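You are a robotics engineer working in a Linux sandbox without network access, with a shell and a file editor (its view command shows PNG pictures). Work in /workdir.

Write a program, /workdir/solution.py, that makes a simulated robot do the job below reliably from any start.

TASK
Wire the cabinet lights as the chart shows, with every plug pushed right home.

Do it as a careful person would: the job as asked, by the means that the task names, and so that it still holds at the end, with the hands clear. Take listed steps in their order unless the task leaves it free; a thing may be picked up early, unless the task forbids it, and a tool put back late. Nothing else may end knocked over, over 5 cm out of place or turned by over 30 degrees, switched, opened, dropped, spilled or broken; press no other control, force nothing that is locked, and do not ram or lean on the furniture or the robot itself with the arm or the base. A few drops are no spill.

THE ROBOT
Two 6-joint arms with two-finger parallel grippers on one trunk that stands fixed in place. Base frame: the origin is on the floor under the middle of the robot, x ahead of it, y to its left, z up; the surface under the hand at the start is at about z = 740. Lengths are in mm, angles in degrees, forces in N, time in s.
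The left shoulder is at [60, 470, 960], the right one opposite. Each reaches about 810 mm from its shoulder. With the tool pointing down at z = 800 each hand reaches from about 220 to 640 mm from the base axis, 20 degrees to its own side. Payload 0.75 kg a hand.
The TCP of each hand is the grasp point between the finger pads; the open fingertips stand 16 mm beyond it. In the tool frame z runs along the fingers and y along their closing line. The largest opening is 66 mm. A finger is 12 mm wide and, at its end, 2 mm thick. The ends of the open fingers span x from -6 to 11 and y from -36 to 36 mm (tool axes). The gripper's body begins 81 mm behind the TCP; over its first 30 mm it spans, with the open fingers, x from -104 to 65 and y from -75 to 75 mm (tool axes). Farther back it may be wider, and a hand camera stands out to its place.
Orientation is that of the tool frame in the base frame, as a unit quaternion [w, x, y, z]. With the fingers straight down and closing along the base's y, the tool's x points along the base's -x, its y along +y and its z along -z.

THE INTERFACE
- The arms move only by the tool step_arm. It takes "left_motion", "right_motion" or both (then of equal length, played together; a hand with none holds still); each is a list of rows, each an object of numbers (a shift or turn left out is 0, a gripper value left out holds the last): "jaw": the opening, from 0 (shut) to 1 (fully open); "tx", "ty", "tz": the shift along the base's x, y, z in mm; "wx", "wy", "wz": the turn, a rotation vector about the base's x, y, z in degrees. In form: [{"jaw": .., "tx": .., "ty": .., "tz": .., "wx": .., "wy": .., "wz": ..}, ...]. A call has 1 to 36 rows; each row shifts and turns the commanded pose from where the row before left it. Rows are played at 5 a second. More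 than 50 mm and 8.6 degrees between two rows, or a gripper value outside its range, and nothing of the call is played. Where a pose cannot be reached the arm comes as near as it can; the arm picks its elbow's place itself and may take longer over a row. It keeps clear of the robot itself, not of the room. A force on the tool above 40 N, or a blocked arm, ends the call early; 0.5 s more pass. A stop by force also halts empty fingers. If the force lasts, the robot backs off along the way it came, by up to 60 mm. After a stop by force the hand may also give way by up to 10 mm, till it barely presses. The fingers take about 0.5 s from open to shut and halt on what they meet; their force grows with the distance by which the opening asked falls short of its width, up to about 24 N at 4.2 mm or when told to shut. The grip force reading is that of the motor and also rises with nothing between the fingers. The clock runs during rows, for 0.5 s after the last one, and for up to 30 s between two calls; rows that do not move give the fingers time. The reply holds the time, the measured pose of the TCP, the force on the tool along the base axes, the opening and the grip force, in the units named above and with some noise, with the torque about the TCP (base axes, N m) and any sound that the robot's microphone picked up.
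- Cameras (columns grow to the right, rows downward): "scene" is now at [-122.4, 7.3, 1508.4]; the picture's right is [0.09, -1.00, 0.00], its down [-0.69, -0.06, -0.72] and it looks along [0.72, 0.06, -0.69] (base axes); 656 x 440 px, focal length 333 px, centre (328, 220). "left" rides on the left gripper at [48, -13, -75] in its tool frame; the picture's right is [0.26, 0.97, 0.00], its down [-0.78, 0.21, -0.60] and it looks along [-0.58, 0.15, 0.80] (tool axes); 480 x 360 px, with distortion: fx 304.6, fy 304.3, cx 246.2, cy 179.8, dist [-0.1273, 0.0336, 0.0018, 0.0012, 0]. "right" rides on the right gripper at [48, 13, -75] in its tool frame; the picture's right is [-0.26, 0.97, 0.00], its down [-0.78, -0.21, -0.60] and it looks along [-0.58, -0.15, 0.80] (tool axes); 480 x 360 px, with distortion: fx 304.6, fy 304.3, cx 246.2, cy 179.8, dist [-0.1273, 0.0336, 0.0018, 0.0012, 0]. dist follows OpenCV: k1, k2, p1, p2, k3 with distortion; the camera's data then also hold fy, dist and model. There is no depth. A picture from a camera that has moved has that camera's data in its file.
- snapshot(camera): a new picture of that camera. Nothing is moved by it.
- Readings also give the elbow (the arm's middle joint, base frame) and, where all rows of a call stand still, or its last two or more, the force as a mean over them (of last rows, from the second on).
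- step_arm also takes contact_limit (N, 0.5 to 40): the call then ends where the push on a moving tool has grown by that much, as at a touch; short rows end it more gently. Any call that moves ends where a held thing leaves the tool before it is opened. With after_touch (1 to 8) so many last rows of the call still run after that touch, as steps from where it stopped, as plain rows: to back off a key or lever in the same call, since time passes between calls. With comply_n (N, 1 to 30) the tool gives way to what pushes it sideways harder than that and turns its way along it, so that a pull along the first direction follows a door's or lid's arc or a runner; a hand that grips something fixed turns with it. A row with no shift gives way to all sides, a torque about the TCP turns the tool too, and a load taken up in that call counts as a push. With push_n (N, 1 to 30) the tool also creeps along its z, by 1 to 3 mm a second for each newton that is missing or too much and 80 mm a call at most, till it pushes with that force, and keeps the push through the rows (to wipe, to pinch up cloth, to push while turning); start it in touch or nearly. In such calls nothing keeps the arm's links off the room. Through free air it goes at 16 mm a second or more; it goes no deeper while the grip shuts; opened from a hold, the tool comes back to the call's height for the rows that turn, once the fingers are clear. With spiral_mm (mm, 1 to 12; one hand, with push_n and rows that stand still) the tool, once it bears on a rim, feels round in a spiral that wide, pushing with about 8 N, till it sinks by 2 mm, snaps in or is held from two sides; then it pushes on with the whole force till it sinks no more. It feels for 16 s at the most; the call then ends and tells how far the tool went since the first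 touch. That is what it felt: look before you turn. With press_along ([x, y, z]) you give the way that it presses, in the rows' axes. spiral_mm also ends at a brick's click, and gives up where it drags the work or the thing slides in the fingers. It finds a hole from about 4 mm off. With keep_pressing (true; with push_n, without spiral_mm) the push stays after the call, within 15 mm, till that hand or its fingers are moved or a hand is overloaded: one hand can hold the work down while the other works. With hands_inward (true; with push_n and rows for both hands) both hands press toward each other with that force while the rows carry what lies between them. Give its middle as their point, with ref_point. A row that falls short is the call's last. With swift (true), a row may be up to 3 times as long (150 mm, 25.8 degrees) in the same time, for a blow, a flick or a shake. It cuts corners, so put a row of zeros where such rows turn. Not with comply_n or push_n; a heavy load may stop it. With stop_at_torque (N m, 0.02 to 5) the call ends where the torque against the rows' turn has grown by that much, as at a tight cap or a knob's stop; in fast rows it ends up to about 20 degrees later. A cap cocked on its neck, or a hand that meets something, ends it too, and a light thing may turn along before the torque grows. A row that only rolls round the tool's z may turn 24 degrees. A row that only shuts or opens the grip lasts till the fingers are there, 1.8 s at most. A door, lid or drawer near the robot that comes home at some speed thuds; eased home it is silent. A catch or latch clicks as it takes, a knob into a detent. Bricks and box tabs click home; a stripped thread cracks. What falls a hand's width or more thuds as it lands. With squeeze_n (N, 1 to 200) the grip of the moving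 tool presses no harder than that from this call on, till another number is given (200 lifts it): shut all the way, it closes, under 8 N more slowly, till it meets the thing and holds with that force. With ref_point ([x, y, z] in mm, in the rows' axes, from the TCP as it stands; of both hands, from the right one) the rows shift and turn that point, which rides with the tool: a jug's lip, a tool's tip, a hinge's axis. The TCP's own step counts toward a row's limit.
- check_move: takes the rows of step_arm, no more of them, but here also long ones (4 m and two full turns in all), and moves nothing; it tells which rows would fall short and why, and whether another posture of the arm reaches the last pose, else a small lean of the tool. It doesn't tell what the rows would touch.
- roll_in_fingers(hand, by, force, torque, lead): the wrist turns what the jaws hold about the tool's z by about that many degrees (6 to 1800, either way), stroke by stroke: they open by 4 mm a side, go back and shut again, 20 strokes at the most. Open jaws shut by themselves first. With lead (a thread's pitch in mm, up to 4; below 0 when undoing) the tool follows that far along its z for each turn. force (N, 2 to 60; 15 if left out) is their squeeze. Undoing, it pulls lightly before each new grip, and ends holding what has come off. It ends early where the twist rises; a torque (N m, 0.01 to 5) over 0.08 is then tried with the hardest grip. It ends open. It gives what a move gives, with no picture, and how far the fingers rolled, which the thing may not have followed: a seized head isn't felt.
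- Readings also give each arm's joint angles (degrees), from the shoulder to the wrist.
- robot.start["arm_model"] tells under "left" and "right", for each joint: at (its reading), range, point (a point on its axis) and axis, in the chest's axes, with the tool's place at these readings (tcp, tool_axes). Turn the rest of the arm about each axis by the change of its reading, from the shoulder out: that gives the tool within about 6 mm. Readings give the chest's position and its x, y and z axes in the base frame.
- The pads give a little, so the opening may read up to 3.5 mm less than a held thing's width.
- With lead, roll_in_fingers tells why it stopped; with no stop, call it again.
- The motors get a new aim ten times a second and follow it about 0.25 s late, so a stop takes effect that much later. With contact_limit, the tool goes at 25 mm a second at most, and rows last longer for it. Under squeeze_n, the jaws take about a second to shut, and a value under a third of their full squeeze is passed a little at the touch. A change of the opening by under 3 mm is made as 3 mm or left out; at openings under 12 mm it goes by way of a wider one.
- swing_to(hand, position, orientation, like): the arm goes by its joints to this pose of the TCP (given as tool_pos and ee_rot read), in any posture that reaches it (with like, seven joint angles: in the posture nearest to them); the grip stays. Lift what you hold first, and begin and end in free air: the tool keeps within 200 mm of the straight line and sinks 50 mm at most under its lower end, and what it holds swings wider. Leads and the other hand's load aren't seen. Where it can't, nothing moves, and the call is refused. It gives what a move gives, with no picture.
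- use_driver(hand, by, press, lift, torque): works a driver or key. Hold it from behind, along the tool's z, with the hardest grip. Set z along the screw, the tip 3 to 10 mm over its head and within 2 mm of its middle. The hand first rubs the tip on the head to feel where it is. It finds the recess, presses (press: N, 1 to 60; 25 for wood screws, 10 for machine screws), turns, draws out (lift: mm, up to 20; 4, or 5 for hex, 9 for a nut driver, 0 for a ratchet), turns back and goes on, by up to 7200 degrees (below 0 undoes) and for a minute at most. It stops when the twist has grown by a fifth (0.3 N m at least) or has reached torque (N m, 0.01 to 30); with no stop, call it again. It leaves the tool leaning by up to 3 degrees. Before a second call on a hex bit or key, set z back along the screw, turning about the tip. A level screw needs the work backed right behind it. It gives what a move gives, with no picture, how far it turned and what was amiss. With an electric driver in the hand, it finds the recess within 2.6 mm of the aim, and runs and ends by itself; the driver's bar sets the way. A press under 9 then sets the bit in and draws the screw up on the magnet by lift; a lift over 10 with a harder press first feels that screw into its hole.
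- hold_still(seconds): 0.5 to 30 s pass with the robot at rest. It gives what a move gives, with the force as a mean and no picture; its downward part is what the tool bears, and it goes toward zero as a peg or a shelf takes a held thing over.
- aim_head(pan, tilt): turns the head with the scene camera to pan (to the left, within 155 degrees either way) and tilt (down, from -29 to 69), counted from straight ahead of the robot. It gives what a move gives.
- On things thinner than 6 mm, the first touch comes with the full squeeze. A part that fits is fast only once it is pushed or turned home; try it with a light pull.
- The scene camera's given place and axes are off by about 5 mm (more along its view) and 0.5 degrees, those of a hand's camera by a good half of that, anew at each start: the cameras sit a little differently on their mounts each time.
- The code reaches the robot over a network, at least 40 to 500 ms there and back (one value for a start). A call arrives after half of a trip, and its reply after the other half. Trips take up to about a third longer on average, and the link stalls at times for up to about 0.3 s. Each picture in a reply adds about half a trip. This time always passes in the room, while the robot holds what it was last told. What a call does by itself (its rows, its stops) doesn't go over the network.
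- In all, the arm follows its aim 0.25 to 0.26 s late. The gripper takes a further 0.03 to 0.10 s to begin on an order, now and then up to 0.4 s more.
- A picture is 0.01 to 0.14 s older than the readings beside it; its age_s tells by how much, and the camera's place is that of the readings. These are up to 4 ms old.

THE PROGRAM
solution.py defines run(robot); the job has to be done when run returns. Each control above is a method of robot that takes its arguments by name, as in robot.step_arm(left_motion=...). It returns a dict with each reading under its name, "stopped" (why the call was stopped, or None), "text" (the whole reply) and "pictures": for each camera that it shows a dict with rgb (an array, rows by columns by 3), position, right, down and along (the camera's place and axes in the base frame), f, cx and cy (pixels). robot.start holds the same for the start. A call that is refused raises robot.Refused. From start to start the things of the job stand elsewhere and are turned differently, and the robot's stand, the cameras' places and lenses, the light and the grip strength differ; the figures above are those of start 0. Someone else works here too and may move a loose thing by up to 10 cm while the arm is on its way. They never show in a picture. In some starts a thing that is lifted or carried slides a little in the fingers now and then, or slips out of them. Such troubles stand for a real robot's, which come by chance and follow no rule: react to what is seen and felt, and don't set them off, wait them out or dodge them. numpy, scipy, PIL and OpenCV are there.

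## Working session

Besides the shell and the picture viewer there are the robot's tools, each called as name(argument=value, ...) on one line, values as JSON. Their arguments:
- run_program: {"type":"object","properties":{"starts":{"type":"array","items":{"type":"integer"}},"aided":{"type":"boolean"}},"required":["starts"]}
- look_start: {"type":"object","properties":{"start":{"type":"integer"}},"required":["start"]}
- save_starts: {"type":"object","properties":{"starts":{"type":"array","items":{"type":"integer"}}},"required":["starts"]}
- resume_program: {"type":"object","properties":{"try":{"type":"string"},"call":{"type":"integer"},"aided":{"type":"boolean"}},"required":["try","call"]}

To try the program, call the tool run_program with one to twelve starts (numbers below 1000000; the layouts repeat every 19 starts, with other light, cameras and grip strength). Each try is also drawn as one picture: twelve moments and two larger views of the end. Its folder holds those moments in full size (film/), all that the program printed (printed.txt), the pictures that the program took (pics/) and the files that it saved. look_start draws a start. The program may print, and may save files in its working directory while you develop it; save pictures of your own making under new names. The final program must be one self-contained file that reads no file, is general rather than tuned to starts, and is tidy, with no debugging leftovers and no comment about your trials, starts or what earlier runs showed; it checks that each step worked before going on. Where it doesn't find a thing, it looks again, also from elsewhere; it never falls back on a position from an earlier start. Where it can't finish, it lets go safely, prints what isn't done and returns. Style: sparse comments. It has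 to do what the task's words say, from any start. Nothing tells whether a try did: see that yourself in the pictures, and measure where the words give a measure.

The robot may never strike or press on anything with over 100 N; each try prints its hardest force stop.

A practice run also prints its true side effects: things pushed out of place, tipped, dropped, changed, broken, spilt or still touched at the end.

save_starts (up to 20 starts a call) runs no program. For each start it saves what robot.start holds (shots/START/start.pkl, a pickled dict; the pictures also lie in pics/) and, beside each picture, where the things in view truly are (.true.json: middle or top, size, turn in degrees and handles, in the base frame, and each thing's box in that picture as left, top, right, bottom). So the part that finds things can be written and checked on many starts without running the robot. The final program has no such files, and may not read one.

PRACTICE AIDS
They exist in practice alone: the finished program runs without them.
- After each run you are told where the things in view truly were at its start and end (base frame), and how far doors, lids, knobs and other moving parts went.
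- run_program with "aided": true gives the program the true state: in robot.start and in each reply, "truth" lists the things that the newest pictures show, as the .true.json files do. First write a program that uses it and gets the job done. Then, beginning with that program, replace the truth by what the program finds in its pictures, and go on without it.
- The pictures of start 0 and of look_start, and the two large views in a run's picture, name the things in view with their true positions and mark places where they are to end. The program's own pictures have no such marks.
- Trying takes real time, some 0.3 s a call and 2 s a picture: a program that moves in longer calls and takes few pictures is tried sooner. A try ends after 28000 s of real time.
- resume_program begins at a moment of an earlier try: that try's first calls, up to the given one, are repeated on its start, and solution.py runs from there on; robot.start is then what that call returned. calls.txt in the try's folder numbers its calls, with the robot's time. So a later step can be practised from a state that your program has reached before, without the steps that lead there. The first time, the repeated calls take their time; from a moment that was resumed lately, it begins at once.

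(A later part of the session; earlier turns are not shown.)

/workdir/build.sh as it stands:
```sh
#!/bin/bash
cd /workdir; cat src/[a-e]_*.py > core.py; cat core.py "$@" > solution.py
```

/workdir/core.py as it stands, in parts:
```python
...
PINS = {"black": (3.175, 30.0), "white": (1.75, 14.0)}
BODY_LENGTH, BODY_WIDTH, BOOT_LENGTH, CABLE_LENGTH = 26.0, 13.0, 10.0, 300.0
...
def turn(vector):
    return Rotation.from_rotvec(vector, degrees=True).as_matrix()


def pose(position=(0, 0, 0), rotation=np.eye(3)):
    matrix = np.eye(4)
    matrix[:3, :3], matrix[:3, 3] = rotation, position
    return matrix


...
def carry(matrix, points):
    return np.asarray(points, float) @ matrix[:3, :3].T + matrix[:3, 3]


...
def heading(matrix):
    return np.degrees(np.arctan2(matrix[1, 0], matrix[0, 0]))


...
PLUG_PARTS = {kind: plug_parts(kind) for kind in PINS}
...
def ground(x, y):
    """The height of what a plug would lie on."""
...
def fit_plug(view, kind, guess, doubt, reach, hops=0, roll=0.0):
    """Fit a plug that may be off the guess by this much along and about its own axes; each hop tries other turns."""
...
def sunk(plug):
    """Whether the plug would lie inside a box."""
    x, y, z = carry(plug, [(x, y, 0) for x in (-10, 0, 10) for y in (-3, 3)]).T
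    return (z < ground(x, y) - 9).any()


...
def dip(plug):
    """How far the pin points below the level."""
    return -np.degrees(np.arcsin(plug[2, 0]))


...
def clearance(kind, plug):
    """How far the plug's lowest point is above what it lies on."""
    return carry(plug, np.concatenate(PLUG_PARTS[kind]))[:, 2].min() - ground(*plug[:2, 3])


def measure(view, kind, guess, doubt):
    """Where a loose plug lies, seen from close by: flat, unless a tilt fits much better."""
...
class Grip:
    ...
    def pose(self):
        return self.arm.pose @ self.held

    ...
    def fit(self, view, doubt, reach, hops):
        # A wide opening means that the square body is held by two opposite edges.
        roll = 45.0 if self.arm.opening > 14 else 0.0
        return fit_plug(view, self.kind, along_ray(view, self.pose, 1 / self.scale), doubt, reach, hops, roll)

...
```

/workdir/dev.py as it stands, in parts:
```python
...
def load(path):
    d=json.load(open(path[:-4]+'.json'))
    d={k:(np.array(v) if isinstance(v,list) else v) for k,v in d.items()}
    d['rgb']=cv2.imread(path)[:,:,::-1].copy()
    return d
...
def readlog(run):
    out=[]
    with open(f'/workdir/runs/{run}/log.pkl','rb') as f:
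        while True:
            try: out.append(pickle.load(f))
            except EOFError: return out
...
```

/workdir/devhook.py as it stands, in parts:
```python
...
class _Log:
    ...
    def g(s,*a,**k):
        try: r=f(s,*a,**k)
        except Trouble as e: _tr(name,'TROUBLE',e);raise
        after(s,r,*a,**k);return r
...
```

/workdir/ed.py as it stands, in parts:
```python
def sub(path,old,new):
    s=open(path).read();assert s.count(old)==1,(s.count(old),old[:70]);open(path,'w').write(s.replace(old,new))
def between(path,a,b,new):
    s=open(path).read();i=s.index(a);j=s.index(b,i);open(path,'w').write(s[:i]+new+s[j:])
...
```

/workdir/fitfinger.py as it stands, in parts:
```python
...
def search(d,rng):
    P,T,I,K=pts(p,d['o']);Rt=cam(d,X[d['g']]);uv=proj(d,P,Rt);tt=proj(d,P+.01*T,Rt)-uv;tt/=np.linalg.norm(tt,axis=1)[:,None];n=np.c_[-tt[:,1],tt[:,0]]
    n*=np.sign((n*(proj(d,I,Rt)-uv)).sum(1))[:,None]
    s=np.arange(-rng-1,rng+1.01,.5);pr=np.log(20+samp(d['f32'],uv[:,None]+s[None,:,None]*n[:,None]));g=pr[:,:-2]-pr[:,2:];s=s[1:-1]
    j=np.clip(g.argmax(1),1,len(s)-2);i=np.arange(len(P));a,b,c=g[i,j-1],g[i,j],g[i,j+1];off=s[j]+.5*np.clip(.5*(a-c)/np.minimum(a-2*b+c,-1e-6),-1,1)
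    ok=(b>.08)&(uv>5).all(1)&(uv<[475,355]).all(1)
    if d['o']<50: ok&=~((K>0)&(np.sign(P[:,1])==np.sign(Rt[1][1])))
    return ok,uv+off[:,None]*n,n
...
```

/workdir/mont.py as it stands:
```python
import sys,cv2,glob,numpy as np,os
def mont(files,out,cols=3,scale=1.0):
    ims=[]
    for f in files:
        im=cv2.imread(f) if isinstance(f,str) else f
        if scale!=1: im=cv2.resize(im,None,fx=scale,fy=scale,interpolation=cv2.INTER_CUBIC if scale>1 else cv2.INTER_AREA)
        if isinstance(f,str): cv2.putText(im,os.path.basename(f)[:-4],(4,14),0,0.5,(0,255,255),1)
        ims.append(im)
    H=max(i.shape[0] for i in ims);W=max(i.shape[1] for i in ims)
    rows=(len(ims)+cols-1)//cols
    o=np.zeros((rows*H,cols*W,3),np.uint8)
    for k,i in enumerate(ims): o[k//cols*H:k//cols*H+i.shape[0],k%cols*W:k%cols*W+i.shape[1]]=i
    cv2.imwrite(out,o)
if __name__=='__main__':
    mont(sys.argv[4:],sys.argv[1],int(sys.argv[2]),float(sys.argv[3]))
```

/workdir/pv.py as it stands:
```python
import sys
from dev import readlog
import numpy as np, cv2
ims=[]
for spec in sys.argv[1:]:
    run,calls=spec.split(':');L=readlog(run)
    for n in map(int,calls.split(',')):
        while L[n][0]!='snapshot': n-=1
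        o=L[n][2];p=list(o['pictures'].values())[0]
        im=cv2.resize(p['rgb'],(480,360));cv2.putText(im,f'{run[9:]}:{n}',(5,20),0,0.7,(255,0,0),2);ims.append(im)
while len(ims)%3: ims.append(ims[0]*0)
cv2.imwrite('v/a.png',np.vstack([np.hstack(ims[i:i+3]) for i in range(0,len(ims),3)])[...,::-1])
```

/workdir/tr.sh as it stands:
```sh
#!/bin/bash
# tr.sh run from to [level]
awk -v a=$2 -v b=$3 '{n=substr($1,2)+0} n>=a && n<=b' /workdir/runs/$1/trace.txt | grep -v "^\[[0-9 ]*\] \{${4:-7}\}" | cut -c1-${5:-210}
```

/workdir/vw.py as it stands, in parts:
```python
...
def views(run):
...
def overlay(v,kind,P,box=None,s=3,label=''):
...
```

```bash
cd /workdir && cat src/b_vision.py | sed -n 1,331p
```

```text
class View:
    """A picture with its lens, the camera's pose and a mask of what the fingers hide."""

    def __init__(self, picture):
        self.rgb = picture["rgb"].astype(np.float32)
        self.focal = np.array([picture["f"], picture.get("fy", picture["f"])])
        self.centre = np.array([picture["cx"], picture["cy"]])
        self.dist = np.array(picture.get("dist", np.zeros(5)), float)
        axes = np.column_stack([picture["right"], picture["down"], picture["along"]])
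        self.camera = pose(picture["position"], Rotation.from_matrix(axes).as_matrix())
        self.clear = np.ones(self.rgb.shape[:2], np.float32)

    def pixels(self, points):
        """Pixels of points in the camera's frame; those far outside the lens's field are sent off the picture."""
        flat = points[..., :2] / np.maximum(points[..., 2:], 1e-3)
        x, y = flat[..., 0], flat[..., 1]
        r2 = np.minimum(x * x + y * y, 2.0)
        k1, k2, p1, p2, _ = self.dist
        gain = 1 + k1 * r2 + k2 * r2 * r2
        near = r2 < 2.0
        bent = np.stack([x * gain + near * (2 * p1 * x * y + p2 * (r2 + 2 * x * x)),
                         y * gain + near * (p1 * (r2 + 2 * y * y) + 2 * p2 * x * y)], -1)
        return np.clip(bent * self.focal + self.centre, -8000, 8000)

    def project(self, points):
        return self.pixels(carry(inverse(self.camera), points))

    def shows(self, pixels):
        return sample(self.clear, pixels) > 0.99

    def flatten(self, xs, ys, z):
        """The level plane at height z as a picture, rows along xs, with the mask of where it is seen."""
        grid = np.stack(np.meshgrid(xs, ys, [z], indexing="ij"), -1)[:, :, 0]
        pixels = self.project(grid)
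        return sample(self.rgb, pixels), self.shows(pixels)


def sample(image, pixels):
    count = pixels[..., 0].size
    flat = np.zeros((-(-count // 512) * 512 + 512, 2), np.float32)
    flat[:count] = pixels.reshape(-1, 2)
    values = cv2.remap(image, flat.reshape(-1, 512, 2), None, cv2.INTER_LINEAR)
    return values.reshape(len(flat), -1)[:count].reshape(pixels.shape[:-1] + image.shape[2:])


# Points on an object's edges. tint is the direction of the colour step going inward (zero: any step).
Edges = namedtuple("Edges", "point tangent inward tint weight")
BRIGHT, DARK, ANY = np.full(3, 0.577), np.full(3, -0.577), np.zeros(3)


def edges(points, tangents, inwards, tint, weight=1.0):
    points = np.asarray(points, float)
    spread = [np.broadcast_to(np.asarray(part, float), points.shape) for part in (tangents, inwards, tint)]
    return Edges(points, *spread, np.full(len(points), weight))


def joined(groups):
    return Edges(*[np.concatenate(parts) for parts in zip(*groups)])


def subset(outline, keep):
    return Edges(*[part[keep] for part in outline])


def line_edges(start, end, inward, tint, weight=1.0, spacing=3.0):
    start, end = np.array(start, float), np.array(end, float)
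    length = np.linalg.norm(end - start)
    steps = np.linspace(2.0, length - 2.0, max(2, int(length / spacing)))[:, None] / length
    return edges(start + steps * (end - start), unit(end - start), inward, tint, weight)


def ring_edges(middle, radius, first, second, count, tint, weight=1.0):
    angles = np.linspace(0, 2 * np.pi, count, endpoint=False)[:, None]
    outward = np.cos(angles) * first + np.sin(angles) * second
    return edges(middle + radius * outward, np.cross(np.cross(first, second), outward), -outward, tint, weight)


def edge_normals(view, outline, placed):
    """Pixels and inward normals of edge points, for an object at the pose `placed` in the camera's frame."""
    pixels = view.pixels(carry(placed, outline.point))
    along = unit(view.pixels(carry(placed, outline.point + 0.05 * outline.tangent)) - pixels)
    inward = view.pixels(carry(placed, outline.point + 0.05 * outline.inward)) - pixels
    normals = np.column_stack([-along[:, 1], along[:, 0]])
    return pixels, normals * np.sign((normals * inward).sum(1))[:, None]


def edge_steps(view, outline, pixels, normals, span):
    """The colour step at each offset along each normal."""
    offsets = np.arange(-span - 1, span + 1.01, 0.5)
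    across = np.column_stack([-normals[:, 1], normals[:, 0]])[:, None]
    line = pixels[:, None] + offsets[None, :, None] * normals[:, None]
    profile = sum(sample(view.rgb, line + side * across) for side in (-1, 0, 1)) / 3
    step = profile[:, 4:] - profile[:, :-4]
    steps = np.where(outline.tint.any(1)[:, None], (step * outline.tint[:, None]).sum(2), np.linalg.norm(step, axis=2))
    seen = view.shows(line)
    return offsets[2:-2], np.where(seen[:, 4:] & seen[:, :-4], steps, 0.0)


def find_edges(view, outline, pixels, normals, span):
    offsets, steps = edge_steps(view, outline, pixels, normals, span + 0.5)
    best = np.argmax(np.sqrt(np.maximum(steps, 0)) * (1 - 0.3 * (offsets / span) ** 2), axis=1)
    best = np.clip(best, 1, len(offsets) - 2)
    rows = np.arange(len(best))
    before, peak, after = (steps[rows, best + k] for k in (-1, 0, 1))
    bend = np.minimum(before - 2 * peak + after, -1e-6)
    found = offsets[best] + 0.5 * np.clip(0.5 * (before - after) / bend, -2, 2)
    return found, np.where((before > 0) & (after > 0), np.clip((peak - 6) / 20, 0, 1), 0.0)


def best_shift(view, outline, pixels, normals, reach):
    """The shift of the whole outline in the picture that meets the most edges, and how well it does."""
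    offsets, steps = edge_steps(view, outline, pixels, normals, 1.5 * reach)
    steps = np.sqrt(np.clip(steps, 0, 80)) * outline.weight[:, None]
    axis = np.arange(-reach, reach + 0.1)
    shifts = np.stack(np.meshgrid(axis, axis), -1).reshape(-1, 2)
    index = np.rint((normals @ shifts.T - offsets[0]) * 2).astype(int)
    score = np.take_along_axis(steps, np.clip(index, 0, len(offsets) - 1), 1).sum(0)
    score *= 1 - 0.1 * (shifts ** 2).sum(1) / reach ** 2
    return shifts[score.argmax()], score.max()


Fit = namedtuple("Fit", "values covariance support share")


def fit_outline(view, outline_at, place, prior, reach=0, start=None, spans=(4, 3, 2, 2)):
    """Fit the parameters of place(), an object's pose in the camera's frame, to the edges in the picture."""
    information = np.linalg.inv(prior)
    values = np.zeros(len(prior)) if start is None else np.array(start, float)
    for number, span in enumerate(spans):
        outline = outline_at(place(values))
        pixels, normals = edge_normals(view, outline, place(values))
        if reach and number == 0 and len(pixels):
            pixels = pixels + best_shift(view, outline, pixels, normals, reach)[0]
        seen = view.shows(pixels + 2 * normals) & view.shows(pixels - 2 * normals)
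        if seen.sum() < 6:
            return Fit(values, prior, 0.0, 0.0)
        outline, pixels, normals = subset(outline, seen), pixels[seen], normals[seen]
        found, strength = find_edges(view, outline, pixels, normals, span)
        goal = (pixels * normals).sum(1) + found

        def misses(trial):
            return (view.pixels(carry(place(trial), outline.point)) * normals).sum(1) - goal

        for scale in (np.inf if reach and number == 0 else span, span / 2, span / 4):
            miss = misses(values)
            slope = np.column_stack([(misses(values + step) - miss) / 0.01 for step in 0.01 * np.eye(len(values))])
            weight = strength * outline.weight / (1 + (miss / scale) ** 2)
            total = information + slope.T @ (slope * weight[:, None])
            values = values - np.linalg.solve(total, slope.T @ (weight * miss) + information @ values)
    support = (strength * outline.weight)[np.abs(misses(values)) < 1.0].sum()
    return Fit(values, np.linalg.inv(total), support, support / outline.weight.sum())


def label_edges(near, far, middle, half):
    z, left, right = BOX_HEIGHT + 0.5, middle + half, middle - half
    return [line_edges((near, right, z), (near, left, z), X, BRIGHT),
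            line_edges((far, right, z), (far, left, z), -X, BRIGHT),
            line_edges((near, right, z), (far, right, z), Y, BRIGHT),
            line_edges((near, left, z), (far, left, z), -Y, BRIGHT)]


def panel_faces():
    """The printed and moulded edges of the boxes, each group with the direction from which it can be seen."""
    groups = []
    for name, (middle, width, _) in BOXES.items():
        left, right, back, top = middle + width / 2, middle - width / 2, BOX_DEPTH - 0.7, BOX_HEIGHT - 0.7
        if name.startswith("lamp"):
            groups.append((ring_edges(np.array([44.6, middle, 25.7]), 24.8, X, Y, 40, BRIGHT), Z))
        else:
            groups += [(side, Z) for side in label_edges(37.1, 55.5, middle, width / 2 - 7)]
        groups += [(line_edges((back, right, top), (back, left, top), -X, ANY, 0.4, 5), -X),
                   (line_edges((0, left - 0.7, top), (back, left - 0.7, top), -Y, ANY, 0.4, 5), -Y),
                   (line_edges((0, right + 0.7, top), (back, right + 0.7, top), Y, ANY, 0.4, 5), Y),
                   (line_edges((0.7, right, 0.7), (0.7, left, 0.7), Z, ANY, 0.25, 5), -X)]
    for name, y in SOCKETS.items():
        groups += [(side, Z) for side in label_edges(3.85, 17.2, y, 12.15)]
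        groups.append((ring_edges(np.array([0, y, SOCKET_Z]), PINS[SOCKET_KIND[name]][0] + 0.27, Y, Z, 12, DARK), -X))
    return joined([group for group, _ in groups]), np.concatenate([[face] * len(group.point) for group, face in groups])


PANEL_EDGES, PANEL_FACING = panel_faces()


def panel_outline(placed):
    to_camera = unit(inverse(placed)[:3, 3] - PANEL_EDGES.point)
    least = np.where(PANEL_FACING[:, 1] == 0, 0.3, 0.05)
    return subset(PANEL_EDGES, (to_camera * PANEL_FACING).sum(1) > least)


def row_template(xs, ys):
    """The tops of the boxes as seen from above."""
    x, y = np.meshgrid(xs, ys, indexing="ij")
    image = np.full(x.shape + (3,), (130, 150, 150), np.float32)
    row = (x > 0) & (x < BOX_DEPTH)
    image[row & (abs(y) < 345)] = (80, 85, 85)
    for name, (middle, width, colour) in BOXES.items():
        image[row & (abs(y - middle) < width / 2)] = colour
        if name.startswith("lamp"):
            image[np.hypot(x - 44.6, y - middle) < 24.8] = (235, 235, 220)
        else:
            image[(abs(x - 46.3) < 9.2) & (abs(y - middle) < width / 2 - 7)] = 200
    for middle in SOCKETS.values():
        image[(abs(x - 10.5) < 6.7) & (abs(y - middle) < 12.2)] = 200
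    return image


def detail(image, seen):
    seen = seen.astype(np.float32)
    mean = cv2.GaussianBlur(image * seen[..., None], (0, 0), 5) / (cv2.GaussianBlur(seen, (0, 0), 5)[..., None] + 1e-6)
    return (image - mean) * seen[..., None]


def match_row(view, reach, yaws):
    """Search the row of boxes near where the view's pose puts it; gives the camera's pose and the likeness."""
    xs, ys = np.arange(-20.0, 92, 2), np.arange(-380.0, 380, 2)
    template = row_template(xs, ys)
    template = detail(template, np.ones(template.shape[:2]))
    wide_x, wide_y = np.arange(-20.0 - reach, 92 + reach, 2), np.arange(-380.0 - reach, 380 + reach, 2)
    given, best = view.camera, (None, -1.0)
    for yaw in yaws:
        view.camera = pose(given[:3, 3], turn(yaw * Z) @ given[:3, :3])
        image, seen = view.flatten(wide_x, wide_y, BOX_HEIGHT)
        image = detail(image, seen)
        energy = cv2.matchTemplate((image ** 2).sum(2), np.ones(template.shape[:2], np.float32), cv2.TM_CCORR)
        likeness = cv2.matchTemplate(image, template, cv2.TM_CCORR) / np.sqrt((energy + 1e6) * (template ** 2).sum())
        i, j = np.unravel_index(likeness.argmax(), likeness.shape)
        if likeness[i, j] > best[1]:
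            best = (pose((reach - 2 * i, reach - 2 * j, 0)) @ view.camera, likeness[i, j])
    view.camera = given
    return best


def finger_outline(opening):
    groups = []
    for side in (1, -1):
        flip = np.array([1, side, 1])
        heel, toe = np.array([7.9, opening / 2, 16.2]) * flip, np.array([-1.8, opening / 2, 16.2]) * flip
        back = heel + 2.05 * side * Y
        groups += [line_edges(back, back + np.array([6.0, 13.1, -30]) * flip, -X, DARK),
                   line_edges(toe, toe + np.array([-12.5, 3.5, -35]) * flip, side * Y, DARK),
                   line_edges(heel, toe, side * Y, DARK, spacing=1.8)]
    return joined(groups)


FINGER_PARTS = [
    [(7.9, 0, 16.2), (7.9, 2.1, 16.2), (-1.8, 0, 16.2), (18, 24, -33), (18, 4.5, -33), (-28, 7.3, -57), (-28, 40, -57)],
    [(x, y, z) for x, z in ((19, -31), (12, -26), (24, -45), (-28, -57), (-10, -30)) for y in (12, 75)],
]


def fill_hull(view, mask, points, value):
    """Paint the outline of a convex solid, given by its corners in the camera's frame."""
    pairs = np.triu_indices(len(points), 1)
    steps = np.linspace(0, 1, 5)[:, None, None]
    dense = points[pairs[0]] * steps + points[pairs[1]] * (1 - steps)
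    hull = cv2.convexHull(np.rint(view.pixels(dense.reshape(-1, 3)) * 8).astype(np.int32))
    cv2.fillConvexPoly(mask, hull, value, cv2.LINE_8, 3)


def hide_fingers(view, mount, opening):
    for side in (1, -1):
        for part in FINGER_PARTS:
            corners = (np.array(part, float) + opening / 2 * Y) * [1, side, 1]
            fill_hull(view, view.clear, carry(inverse(mount), corners), 0.0)
    view.clear = cv2.erode(view.clear, np.ones((3, 3), np.uint8))


# A plug's outline as it shows, less the mirroring edges: body length, width and rounding, pin radius and reach.
PLUG_LOOKS = {"black": (25.2, 12.3, 1.4, 3.15, 43.0), "white": (25.8, 13.0, 1.95, 1.6, 26.5)}


def plug_parts(kind):
    """Body, boot and pin as clouds of corners; x runs along the pin from the middle of the body."""
    length, width, rounding, radius, tip = PLUG_LOOKS[kind]

    def rings(*sections):
        angles = np.linspace(0, 2 * np.pi, 16, endpoint=False)
        return np.array([(x, r * np.cos(a), r * np.sin(a)) for x, r in sections for a in angles])

    signs = np.array([(a, b, c) for a in (1, -1) for b in (1, -1) for c in (1, -1)])
    corner = np.array([length, width, width]) / 2 - rounding + rounding * unit(np.array([X, Y, Z, X + Y, Y + Z, X + Z]))
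    body = (signs[:, None] * corner).reshape(-1, 3)
    boot = rings((-length / 2, 4.0), (-length / 2 - BOOT_LENGTH, 2.8))
    dome = [(tip - radius + radius * np.sin(a), radius * np.cos(a)) for a in np.radians([0, 25, 50, 75])]
    return body, boot, rings((length / 2, radius), *dome)


PLUG_PARTS = {kind: plug_parts(kind) for kind in PINS}
PLUG_TINT = {"black": DARK, "white": unit(np.array([1.0, 0.2, 0.4]))}


def plug_outline(kind, placed):
    """The plug's silhouette as seen from the camera; a white one also shows the near edge of its top."""
    parts = PLUG_PARTS[kind]
    flats = [(seen[:, :2] / seen[:, 2:] * 300).astype(np.float32) for seen in (carry(placed, part) for part in parts)]
    orders = [cv2.convexHull(flat, returnPoints=False)[:, 0] for flat in flats]
    groups = []
    for number, (part, flat, order) in enumerate(zip(parts, flats, orders)):
        loop = np.r_[order, order[0]]
        lengths = np.r_[0, np.cumsum(np.linalg.norm(np.diff(flat[loop], axis=0), axis=1))]
        marks = np.linspace(0, lengths[-1], (64, 20, 36)[number], endpoint=False)
        side = np.searchsorted(lengths, marks, "right") - 1
        share = ((marks - lengths[side]) / np.diff(lengths)[side])[:, None]
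        first, second = loop[side], loop[side + 1]
        points = part[first] + share * (part[second] - part[first])
        spots = flat[first] + share * (flat[second] - flat[first])
        keep = np.ones(len(points), bool) if number != 1 else points[:, 0] > part[:, 0].min() + 1
        for other in set(range(3)) - {number}:
            hull = flats[other][orders[other]]
            keep &= [cv2.pointPolygonTest(hull, (float(u), float(v)), True) < -0.7 for u, v in spots]
        at_tip = points[:, 0] > part[:, 0].max() - PINS[kind][0]
        tint, weight = (ANY, 0.5 + at_tip) if number == 2 else (PLUG_TINT[kind], 1.0)
        tangents = unit(part[second] - part[first])
        if number == 0 and kind == "white":
            weight = np.where(points[:, 2] < 0, 0.5, 1.0)
        groups.append(subset(edges(points, tangents, unit(part.mean(0) - points), tint, weight), keep))
    eye = inverse(placed)[:3, 3]
    if kind == "white" and abs(eye[0]) > BODY_LENGTH:
        x, z = np.sign(eye[0]) * (BODY_LENGTH / 2 - 0.7), BODY_WIDTH / 2 - 0.6
        groups.append(line_edges((x, -6, z), (x, 6, z), -x * X, ANY, spacing=1.2))
    return joined(groups)


def hide_plug(view, kind, placed):
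    mask = np.ones_like(view.clear)
    for part in PLUG_PARTS[kind]:
        corners = np.rint(view.pixels(carry(placed, part)) * 8).astype(np.int32)
        cv2.fillConvexPoly(mask, cv2.convexHull(corners), 0.0, cv2.LINE_8, 3)
    view.clear = view.clear * cv2.erode(mask, np.ones((3, 3), np.uint8))
```

```bash
cd /workdir && ./tr.sh 019_start97 250 259 9 200;./tr.sh 019_start97 456 470 9 200; ./tr.sh 019_start109 545 560 9 250; ./tr.sh 019_start99 448 467 5 300;  python pv.py 019_start97:253,255,258 019_start109:548,550,640 019_start99:448,450,467
```

```text
[251 308] plugs 0.0
[251 308] plugs 24.6
[251 308] plugs -18.0
[253 312]       fix left  True [ 1.9 -0.8  0.6  0.   0.4  0.2]
[253 312] plugs 0.0 [-13.1 -25.2   6.6] h-1 d-5 0.92 79 [];
[253 312] plugs 24.6 [88.6 96.1 23.1] h11 d15 0.87 79 [];
[253 312] FIND ('black', ['switch OUT'], 'splitter IN') [88.6 96.1 23.1] h11 d15 switch OUT
[255 319]       fix left  True [-2.6  1.6  1.  -0.6 -0.8 -0.1]
[255 319]       fit [-5.7  0.2 -5.9  0.  -0.  -1.3] 0.35
[255 319]       fit [  8.    2.6  -2.  -13.8  18.9   7.9] 0.54
[255 319]   measure [95.7 97.9 27.1] h15 d37 | err [-4.6 -3.1 15.1] true d0
[257 322]       settle [ 0.2  0.3 -0.2  0.   0.2  0.3]
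[258 322]       fix left  True [ 0.6  0.1 -0.   0.   0.1  0.2]
[258 322]       fit [-1.9 -1.2 -2.2  0.  -0.  -4.9] 0.40
[258 322]       fit [ 3.3 -0.6 -1.6  3.8  7.1 -3.3] 0.46
[258 322] grasp TROUBLE the plug is not where it was
[258 322] connect TROUBLE the plug is not where it was
[456 925]    !! left left hand out of reach, approached as far as the arm can: row 25 (row 25: the arm is stretched; short by 3.0 mm and 3.0 degrees)
[456 925] grasp TROUBLE the left hand was stopped on its way
[456 925] connect TROUBLE the left hand was stopped on its way
[456 925] let_go done
[458 931]       fix left  True [-0.3  0.4  0.5 -0.  -0.   0. ]
[458 931] plugs 0.0 [95.6 98.4 11.5] h13 d12 0.85 24 [];
[458 931] FIND ('black', ['switch OUT'], 'splitter IN') [95.6 98.4 11.5] h13 d12 switch OUT
[460 936]       fix left  True [-0.7 -0.4  0.7 -0.6 -0.5 -0.3]
[460 936]       fit [ 2.5  3.6 -8.2 -0.   0.  -4.4] 0.56
[460 936]       fit [ 3.6  4.  -8.4 -4.1 17.4 -2.1] 0.67
[460 936]   measure [ 99.2 102.3   3.1] h11 d30 | err [-0.3  1.  -7.9] true d0
[464 941]       settle [ 0.5 -0.6  1.4 -0.3 -0.2 -0.1]
[465 941]       fix left  True [ 1.7 -0.1 -0.1  0.2  0.7  0.1]
[465 941]       fit [-1.2 -0.7 -3.4  0.  -0.  -4.9] 0.51
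[465 941]       fit [-1.8 -0.1 -4.7  7.3  8.7 -3.1] 0.80
[465 941]   measure [ 97.4 102.3  -1.6] h14 d37 | err [ -2.9   1.2 -13.6] true d0
[469 945]       settle [ 0.6 -0.5  2.7 -0.2  0.   0.2]
[470 947]    press left 3 [391.4, 168.5, 768.4] [2.69, 0.56, 8.66]
[546 755]       fix left  True [-0.2 -0.3  0.1  0.3  0.1  0.4]
[546 755] plugs 0.0
[546 755] plugs 24.6 [ 10.4 139.   29.9] h-91 d-55 0.91 31 [];
[546 755] plugs -18.0
[548 764] plugs 0.0 [172.1 -71.1   6.1] h-18 d9 0.83 13 [];
[548 764] FIND ('white', ['splitter A'], 'lamp A') [ 10.4 139.   29.9] h-91 d-55 splitter A
[550 771]       fix left  True [ 0.4  0.1 -0.9 -0.2  0.4 -0.2]
[550 771]       fit [ 0.1  0.7 -7.4  0.   0.   1.2] 0.62
[550 771]       fit [ -0.    1.8  -6.8 -20.   -0.6  -0.8] 0.71
[550 771]   measure [  9.9 145.   31.1] h-89 d0 | err [20.9 83.  18.1] true d1
[554 776]       settle [-1.8 -1.4  0.3  0.   0.1 -0.3]
[555 776]       fix left  True [ 0.4  0.2  0.5 -0.  -0.   0.1]
[555 776]       fit [-0.1 -4.6 -6.2  0.   0.  -0.4] 0.50
[555 776]       fit [-0.7 -4.  -5.3  1.3  7.2 -0.4] 0.62
[555 776]   measure [  8.9 143.6  31.1] h-90 d-0 | err [20.  81.6 18.1] true d1
[557 778]       settle [ 0.1  1.1 -0.3 -0.1  0.3  0.4]
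[558 780]    press left 3 [398.3, 287.2, 801.1] [-5.64, 2.29, 5.1]
[559 781] grasp TROUBLE the fingers do not hold the plug
[559 781] connect TROUBLE the fingers do not hold the plug
[448 646] plugs 0.0 [ 211.  -259.6    6.5] h-0 d-0 0.85 36 []; [152.6 -99.6   6.5] h7 d0 0.83 5 [];
[448 646] plugs 24.6 [  60.3 -281.4   31.1] h90 d-0 0.58 34 [];
[448 646] plugs -18.0
[450 657] plugs 0.0 [ -12.8 -210.5    6.5] h-1 d0 0.98 8 []; [ 210.  -339.5    6.5] h-0 d0 0.76 29 []; [-13.3 -54.7   6.5] h0 d0 0.84 6 [];
[450 657] FIND ('white', ['splitter B'], 'lamp B') [  10.4 -308.1   30.2] h91 d-41 splitter B
[452 665]   measure [   8.4 -310.4   31.1] h92 d-0 | err [ 20.4 -98.4  18.1] true d0
[455 669] grasp TROUBLE the plug is not where it was
[455 669] connect TROUBLE the plug is not where it was
[457 672] let_go done
[459 676] plugs 0.0 [ 210.4 -261.4    6.5] h1 d0 0.87 51 []; [ 211.2 -340.9    6.5] h-1 d0 0.86 30 [];
[459 676] plugs 24.6
[459 676] plugs -18.0
[461 685] plugs 0.0
[461 685] plugs 24.6
[461 685] plugs -18.0
[463 694] plugs 0.0 [ 210.6 -340.1    6.5] h-0 d0 0.91 31 []; [ 210.7 -260.5    6.5] h1 d0 0.85 44 [];
[463 694] plugs 24.6
[463 694] plugs -18.0
[465 702] plugs 0.0 [ 210.1 -340.1    6.5] h0 d0 0.88 29 []; [ 213.5 -260.5    8.6] h-164 d-58 0.99 3 [];
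[465 702] plugs 24.6
[465 702] plugs -18.0
[467 708] plugs 0.0 [ -13.1 -210.7    6.5] h-1 d0 0.93 8 []; [-13.7 -56.7  10.7] h-3 d-3 0.94 6 []; [ 208.6 -259.5    6.5] h-0 d-0 0.82 35 []; [ 149.7 -100.9    7.2] h8 d5 0.90 3 [];
[467 708] FIND ('white', ['splitter B'], 'lamp B') [ 149.7 -100.9    7.2] h8 d5 splitter B
```

View /workdir/v/a.png

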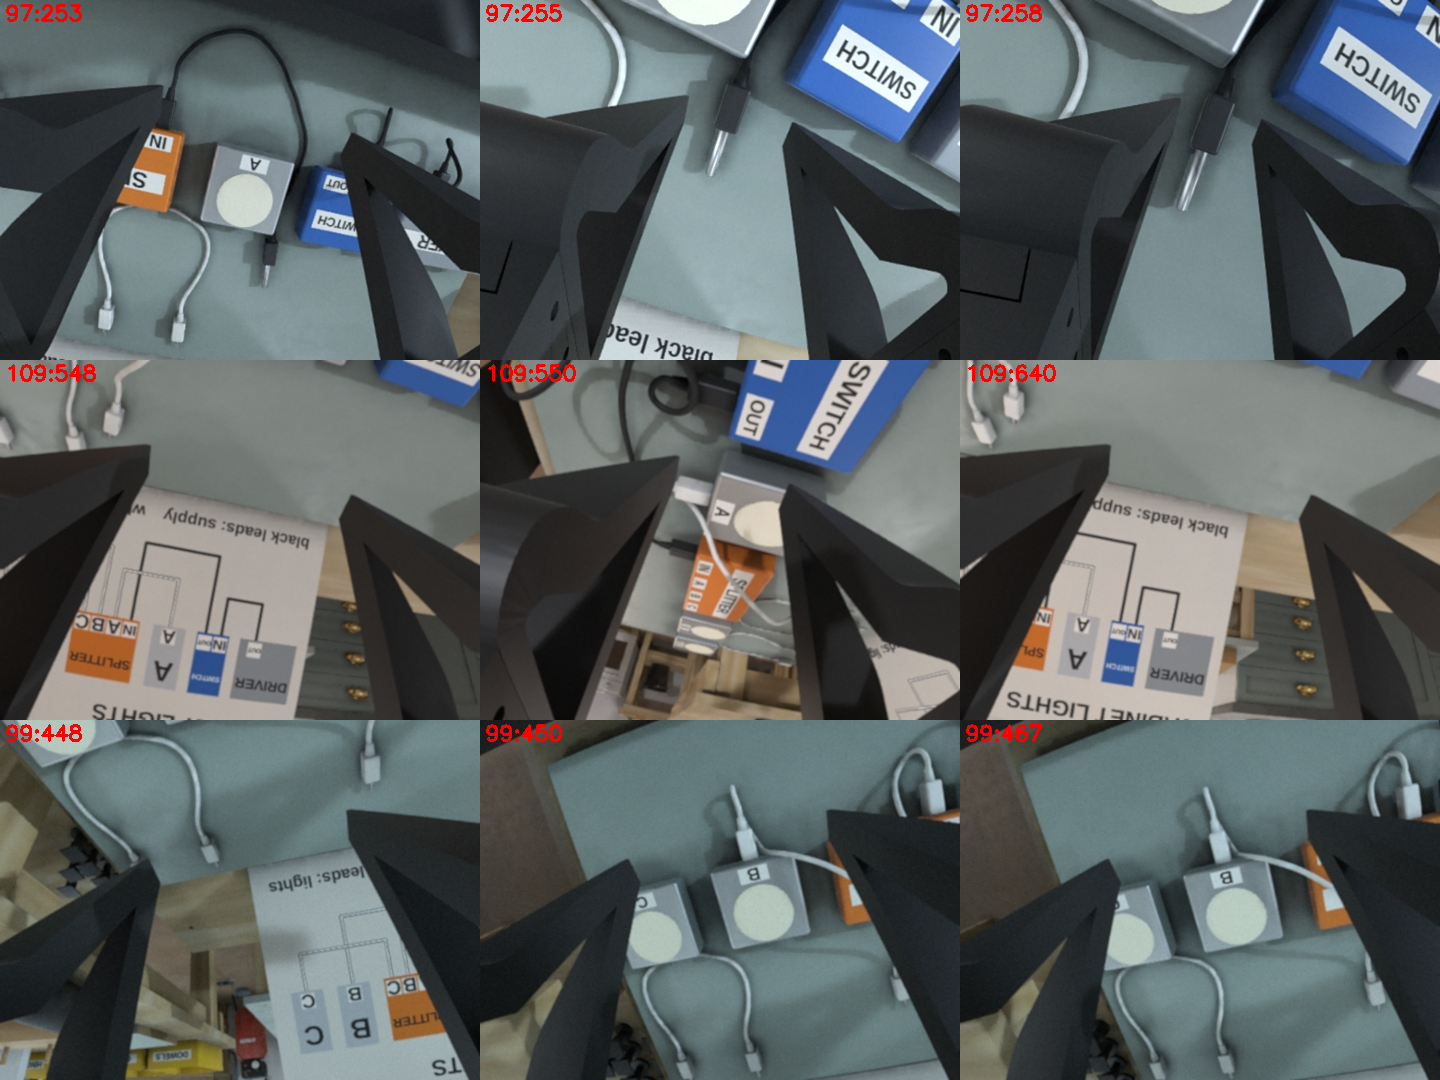

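```bash
cd /workdir && cat > m1.py <<'E'
# collect measure cases with truth
import pickle,numpy as np,sys
from vw import *
out=[]
for st in (95,96,97,98,99,101,104,106,108,109,112,113):
    run=f'019_start{st}';L=readlog(run);V=views(run);org=None;orgs={}
    for n,(a,k,o) in enumerate(L):
        for t in o.get('truth') or []:
            if t['name']=='light panel': org=np.array([t['centre'][0]-63,t['centre'][1]+10,758.])
        orgs[n]=org
    seen=set()
    for n,tag,kind,what,v in V:
        if tag=='measure':
            if n in seen:
                out[-1]['guess']=what[0];continue
            T=[t for t in L[n][2].get('truth') or [] if t['name']==kind+' plug'] if L[n][0]=='snapshot' else []
            c=carry(what[0],(PINS[kind][1]/2-5,0,0))
            t=min(T,key=lambda t:np.linalg.norm(t['centre']-orgs[n]-c),default=None)
            if t is not None and np.linalg.norm(t['centre']-orgs[n]-c)>25: t=None
            doubt=4 if out and out[-1]['run']==run and n-out[-1]['n']<7 and out[-1]['doubt']==9 else 9
            seen.add(n);out.append(dict(run=run,n=n,kind=kind,guess=what[0],view=v,doubt=doubt,true=t and (t['centre']-orgs[n],90-t['tilt'])))
pickle.dump(out,open('meas.pkl','wb'));print(len(out),sum(o['true'] is None for o in out))
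E
python m1.py; cat > m2.py <<'E'
import pickle,sys
from vw import *
import core
M=pickle.load(open('meas.pkl','rb'));E=[];bad=[];fa=0
for m in M:
    v=m['view']()
    try: P=core.measure(v,m['kind'],m['guess'],m['doubt'])
    except Trouble:
        if m['true']: bad.append(f"{m['run'][9:]}:{m['n']} LOST")
        continue
    if not m['true']: fa+=1;continue
    e=carry(P,(PINS[m['kind']][1]/2-5,0,0))-m['true'][0];de=abs(dip(P))-abs(m['true'][1]);E.append(np.r_[e,de])
    if abs(e[2])>3.5 or abs(de)>9: bad.append(f"{m['run'][9:]}:{m['n']}{m['kind'][0]} z{e[2]:.0f} d{dip(P):.0f}/{m['true'][1]}")
print(len(E),'rms',np.sqrt(np.mean(np.square(E),0)),'false accepted',fa);print(len(bad),'; '.join(bad))
E
time python m2.py
```

```text
329 31
296 rms [3.38 3.13 1.65 4.69] false accepted 7
14 97:255b z15 d37/0; 97:258 LOST; 97:460b z-8 d30/0; 97:465b z-14 d37/0; 97:481b z-4 d1/-10; 98:383w z-5 d-0/9; 101:72b z-7 d0/0; 101:74 LOST; 109:191b z-2 d0/10; 109:241b z-3 d0/11; 109:1096b z-7 d0/0; 109:1332b z-0 d16/0; 113:1024w z-7 d9/-32; 113:1026w z-4 d-7/-32
real	1m2.662s
user	1m2.185s
sys	0m0.153s
```

```bash
cd /workdir && cat > m3.py <<'E'
import pickle,sys
from vw import *
M=pickle.load(open('meas.pkl','rb'));ims=[]
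for m in M:
    if m['run'].endswith('97') and m['n'] in (255,258,460,465):
        v=m['view']();g=m['guess'];d=m['doubt'];level=pose(g[:3,3],turn(heading(g)*Z));res=[]
        for roll in (0,22,45,-22):
            P,s=fit_plug(v,m['kind'],level,(d,d,d,0,0,d),2*d,hops=1,roll=roll)
            e=carry(P,(10,0,0))-m['true'][0];res.append((s,P@pose(rotation=turn(roll*X))))
            print(m['n'],roll,'%.2f'%s,e,'h%.0f'%heading(P))
        s,P=max(res,key=lambda r:r[0]);ims.append(overlay(v,m['kind'],P,label=f"{m['n']} {s:.2f}"))
mont(ims,'v/a.png',4)
E
python m3.py
```

```text
255 0 0.34 [-16.37  -5.09  16.99] h21
255 22 0.32 [-14.73  -5.03   9.55] h11
255 45 0.33 [-14.42  -4.38   7.73] h10
255 -22 0.36 [-10.4   -3.56   8.03] h10
258 0 0.40 [-4.43 -4.4  17.47] h10
258 22 0.45 [-3.21 -3.3  11.1 ] h9
258 45 0.27 [ 1.13 -4.24 17.04] h11
258 -22 0.34 [-4.87 -5.3  17.02] h11
460 0 0.56 [-0.08  0.14 -1.14] h7
460 22 0.43 [-0.06 -0.7  -1.83] h11
460 45 0.41 [ 0.91 -0.13 -4.38] h13
460 -22 0.40 [-0.25 -0.88 -0.09] h13
465 0 0.64 [ -0.61   1.24 -13.11] h9
465 22 0.59 [ -0.93   2.28 -17.87] h8
465 45 0.52 [ 0.25 -1.25 -5.78] h8
465 -22 0.49 [ 0.25 -1.11 -6.3 ] h8
```

View /workdir/v/a.png

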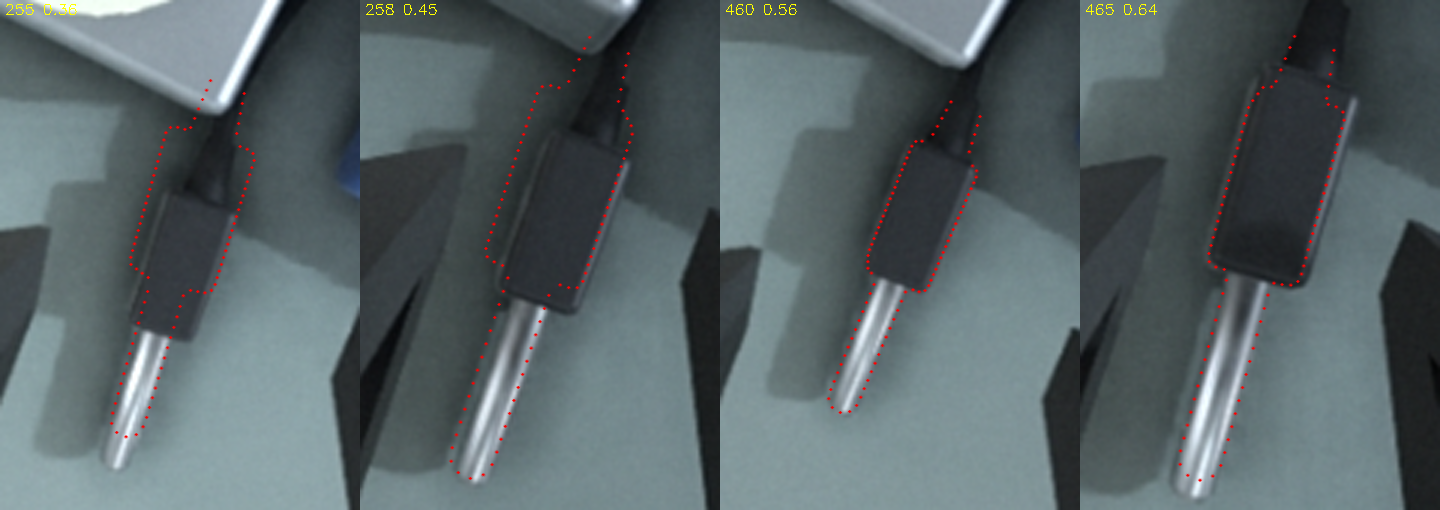

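```bash
cd /workdir && cat ed.py && python - <<'E'
from ed import *
between(T,'def measure(','    if share < (0.33','''def measure(view, kind, guess, doubt):
    """Where a loose plug lies, seen from close by: flat, unless a tilt fits much better."""
    x, y, z = guess[:3, 3]
    heights = [z] + [ground(x, y) + BODY_WIDTH / 2] * int(clearance(kind, guess) > 4.5)
    plug, share = max((fit_plug(view, kind, pose((x, y, height), turn(heading(guess) * Z)),
                                (doubt, doubt, 0.5 * doubt, 0, 0, doubt), 2 * doubt + z - height, hops=1) for height in heights),
                      key=lambda fit: fit[1])
    if share < 0.85:
        tilted, tilted_share = fit_plug(view, kind, guess, (doubt, doubt, 0.7 * doubt, 14, 14, doubt), 2 * doubt, hops=3)
        if tilted_share > share + 0.1 and not sunk(tilted) and not -18 < clearance(kind, tilted) < -6:
            plug, share = tilted, tilted_share
''')
E
./build.sh; python m2.py; python - <<'E'
import pickle
from vw import *
M=pickle.load(open('meas.pkl','rb'))
for m in M:
    if m['run'].endswith('97') and m['n'] in (255,258,460,465): print(m['n'],m['guess'][:3,3],dip(m['guess']),clearance('black',m['guess']),m['true'])
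L=readlog('019_start97');print([t for t in L[255][2]['truth'] if t['name']=='black plug'])
E
```

```text
def sub(path,old,new):
    s=open(path).read();assert s.count(old)==1,(s.count(old),old[:70]);open(path,'w').write(s.replace(old,new))
def between(path,a,b,new):
    s=open(path).read();i=s.index(a);j=s.index(b,i);open(path,'w').write(s[:i]+new+s[j:])
G,V,A,F,T=['/workdir/src/'+n+'.py' for n in('a_geometry','b_vision','c_arm','d_find','e_task')];D='/workdir/devhook.py'
296 rms [3.37 3.17 1.69 4.59] false accepted 7
14 97:255b z15 d37/0; 97:258 LOST; 97:460b z-8 d30/0; 97:465b z-14 d37/0; 97:481b z-4 d1/-10; 98:383w z-5 d-0/9; 101:72b z-7 d0/0; 101:74 LOST; 109:191b z-2 d0/10; 109:241b z-3 d0/11; 109:1096b z-7 d0/0; 109:1332b z-7 d0/0; 113:1024w z-7 d9/-32; 113:1026w z-4 d-7/-32
255 [88.59 96.07 23.13] 15.497848343931508 9.379510699194586 (array([108., 103.,   6.]), 0)
258 [95.69 97.9  27.09] 37.06715581733439 -3.552713678800501e-15 (array([108., 103.,   6.]), 0)
460 [95.63 98.39 11.48] 12.356292319112116 -0.12180122140897254 (array([108., 103.,   6.]), 0)
465 [ 99.23 102.35   3.12] 30.20251351687691 -20.0657161131525 (array([108., 103.,   6.]), 0)
[{'name': 'black plug', 'centre': [287.0, 321.0, 771.0], 'size': [13.0, 13.0, 66.0], 'yaw': 90.0, 'tilt': 90, 'foot_top_z': [764.0, 778.0]}, {'name': 'black plug', 'centre': [286.0, 243.0, 771.0], 'size': [13.0, 13.0, 66.0], 'yaw': -90.0, 'tilt': 90, 'foot_top_z': [764.0, 778.0]}, {'name': 'black plug', 'centre': [398.0, 174.0, 764.0], 'size': [13.0, 13.0, 66.0], 'yaw': -82.0, 'tilt': 90, 'foot_top_z': [758.0, 771.0]}, {'name': 'black plug', 'centre': [287.0, 47.0, 771.0], 'size': [13.0, 13.0, 66.0], 'yaw': -90.0, 'tilt': 90, 'foot_top_z': [764.0, 778.0]}]
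```

```bash
cd /workdir && python - <<'E'
import pickle
from vw import *
M=pickle.load(open('meas.pkl','rb'))
for m in M:
    if m['run'].endswith('97') and m['n'] in (255,258,460,465):
        v=m['view']();g=m['guess'];d=m['doubt']
        for reach in (18,35,50):
            P,s=fit_plug(v,'black',pose((*g[:2,3],6.5),turn(heading(g)*Z)),(d,d,.5*d,0,0,d),reach,hops=1);print(m['n'],reach,P[:3,3],heading(P).round(),round(s,2))
        P,s=fit_plug(v,'black',pose((98,101.6,6.5),turn(8*Z)),(d,d,.5*d,0,0,d),6,hops=1);print(m['n'],'true',P[:3,3],heading(P).round(),round(s,2))
E
```

```text
255 18 [ 87.18 100.85   3.41] 7.0 0.4
255 35 [ 87.18 100.85   3.41] 7.0 0.4
255 50 [ 87.18 100.85   3.41] 7.0 0.4
255 true [ 98.36 102.44   2.25] 8.0 0.67
258 18 [ 98.07 101.53   1.85] 6.0 0.47
258 35 [ 98.07 101.53   1.85] 6.0 0.47
258 50 [91.45 99.82  5.19] 7.0 0.37
258 true [ 98.04 101.54   1.67] 6.0 0.47
460 18 [ 98.03 102.14   3.14] 8.0 0.64
460 35 [ 98.03 102.14   3.14] 8.0 0.64
460 50 [ 98.03 102.14   3.14] 8.0 0.64
460 true [ 98.07 102.16   3.04] 8.0 0.63
465 18 [ 98.07 102.2    0.54] 9.0 0.5
465 35 [ 98.07 102.2    0.54] 9.0 0.5
465 50 [ 98.07 102.2    0.54] 9.0 0.5
465 true [ 98.   102.16   1.12] 9.0 0.52
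```

```bash
cd /workdir && python - <<'E'
from ed import *
between(T,'def measure(','    if share < (0.33','''def measure(view, kind, guess, doubt):
    """Where a loose plug lies, seen from close by: flat, unless a tilt fits much better."""
    x, y, z = guess[:3, 3]
    resting = ground(x, y) + BODY_WIDTH / 2
    flats = [pose((x, y, height), turn(heading(guess) * Z)) for height in [z] + [resting] * int(abs(z - resting) > 3)]
    plug, share = max((fit_plug(view, kind, flat, (doubt, doubt, 0.5 * doubt, 0, 0, doubt), 2 * doubt, hops=1) for flat in flats),
                      key=lambda fit: fit[1])
    if share < 0.85:
        tilted, tilted_share = fit_plug(view, kind, guess, (doubt, doubt, 0.7 * doubt, 14, 14, doubt), 2 * doubt, hops=3)
        if tilted_share > share + 0.1 + 0.002 * abs(dip(tilted)) and not sunk(tilted) and clearance(kind, tilted) > -6:
            plug, share = tilted, tilted_share
''')
sub(T,'''    """How far the plug's lowest point is above what it lies on."""
    return carry(plug, np.concatenate(PLUG_PARTS[kind]))[:, 2].min() - ground(*plug[:2, 3])
''','''    """How far the plug's lowest point is above what it lies on, which may be the ground beside an edge."""
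    lowest = carry(plug, np.concatenate(PLUG_PARTS[kind]))[:, 2].min()
    gaps = lowest - ground(*(plug[:2, 3] + 8 * np.array([(0, 0), (1, 1), (1, -1), (-1, 1), (-1, -1)])).T)
    return gaps[np.argmin(abs(gaps))]
''')
E
./build.sh; python m2.py
```

```text
296 rms [3.42 3.16 1.2  3.  ] false accepted 9
13 97:258 LOST; 97:481b z-4 d1/-10; 97:486b z-4 d-0/-10; 98:383w z-5 d-0/9; 101:72b z-7 d0/0; 101:74 LOST; 109:191b z-2 d0/10; 109:241b z-3 d0/11; 109:1096b z-7 d0/0; 109:1332b z-7 d0/0; 109:1335b z-7 d0/0; 113:1024w z-7 d9/-32; 113:1026w z-4 d-7/-32
```

```bash
cd /workdir && cat > en.py <<'E'
# entries: per plug, calls from hold to enter done, touches and spirals
import re,sys
for run in sys.argv[1:]:
    print('\n'+run[9:],end=': ');cur=None
    for l in open(f'runs/{run}/trace.txt'):
        n=int(l.split()[0][1:])
        if 'carry_over done' in l: cur=[n,'']
        if cur is None: continue
        m=re.search(r'TOUCH scale (\S+) \[(.*?)\]',l)
        if m: cur[1]+='T'
        m=re.search(r'since the first touch: \[(.*?)\]',l)
        if m: cur[1]+='S(%s)'%','.join('%.0f'%float(v) for v in m[1].split(','))
        if re.search(r'press \w+ 7 ',l): cur[1]+='p'
        if 'enter done' in l or 'enter TROUBLE' in l: print(f"{cur[0]}+{n-cur[0]}{cur[1]}",end=' ');cur=None
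E
python en.py 019_start{95,96,97,98,99,101,104,106,108,109,112,113}
```

```text
95: 24+16 88+20 152+26 217+16 289+34p 354+20 407+22pTS(7,-0,1) 464+20p 514+22p 608+18 
96: 30+22 94+22pTS(16,1,1) 154+32p 226+18 331+7 387+51pTp 477+24pTS(7,1,0) 580+20pTS(8,-1,-1) 674+22 729+22 787+18p 
97: 33+24 106+18 169+56pT 496+18 560+20pTS(8,0,1) 621+26pTS(7,1,0) 684+22p 768+26 830+20p 875+47pT 
98: 28+20 88+18 154+26 220+24 331+22 401+22p 453+22pTS(10,-0,1) 501+22 557+41pTpTS(7,-1,5) 642+20pTS(9,-1,2) 
99: 25+16 88+20p 153+18 210+16 269+20pTS(7,1,1) 327+46pT 408+22pTS(8,-0,-0) 486+26 553+64pTp 644+20 
101: 25+20p 91+22pTS(17,1,2) 164+26 263+22pTS(16,1,1) 353+36pTpTS(7,0,-0) 459+56pTp 544+22pTS(9,-0,1) 601+28 665+26 730+43pTpTS(10,1,0) 
104: 26+20p 86+18 152+20 212+18 287+18 345+20pTS(9,-0,1) 397+28 479+46pT 557+18 607+18p 
106: 28+16 90+22pTS(15,0,3) 153+20 211+20 282+16pTS(8,2,-1) 346+30pTS(8,-0,-0) 411+24 462+28 565+20p 616+20 
108: 27+16 94+16 157+16 212+36p 294+36p 372+26 432+45ppTS(2,-1,-1)p 522+41pT 594+22pTS(10,-0,0) 648+16 
109: 28+60pTpTS(8,0,2) 137+22pTS(16,-0,2) 257+20pp 366+22 448+18 503+24 669+22 776+16 875+28p 937+26 995+20 
112: 27+20 93+20 162+26pTS(17,0,1) 241+18 305+29ppTS(5,-0,1) 378+20p 443+30p 559+44pT 645+24 
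113: 27+16p 199+18 265+20 323+22 393+39pT 466+57pT 567+22 637+106pTppTp 777+59pTpTS(1,-2,1)pTS(7,-1,1) 
```

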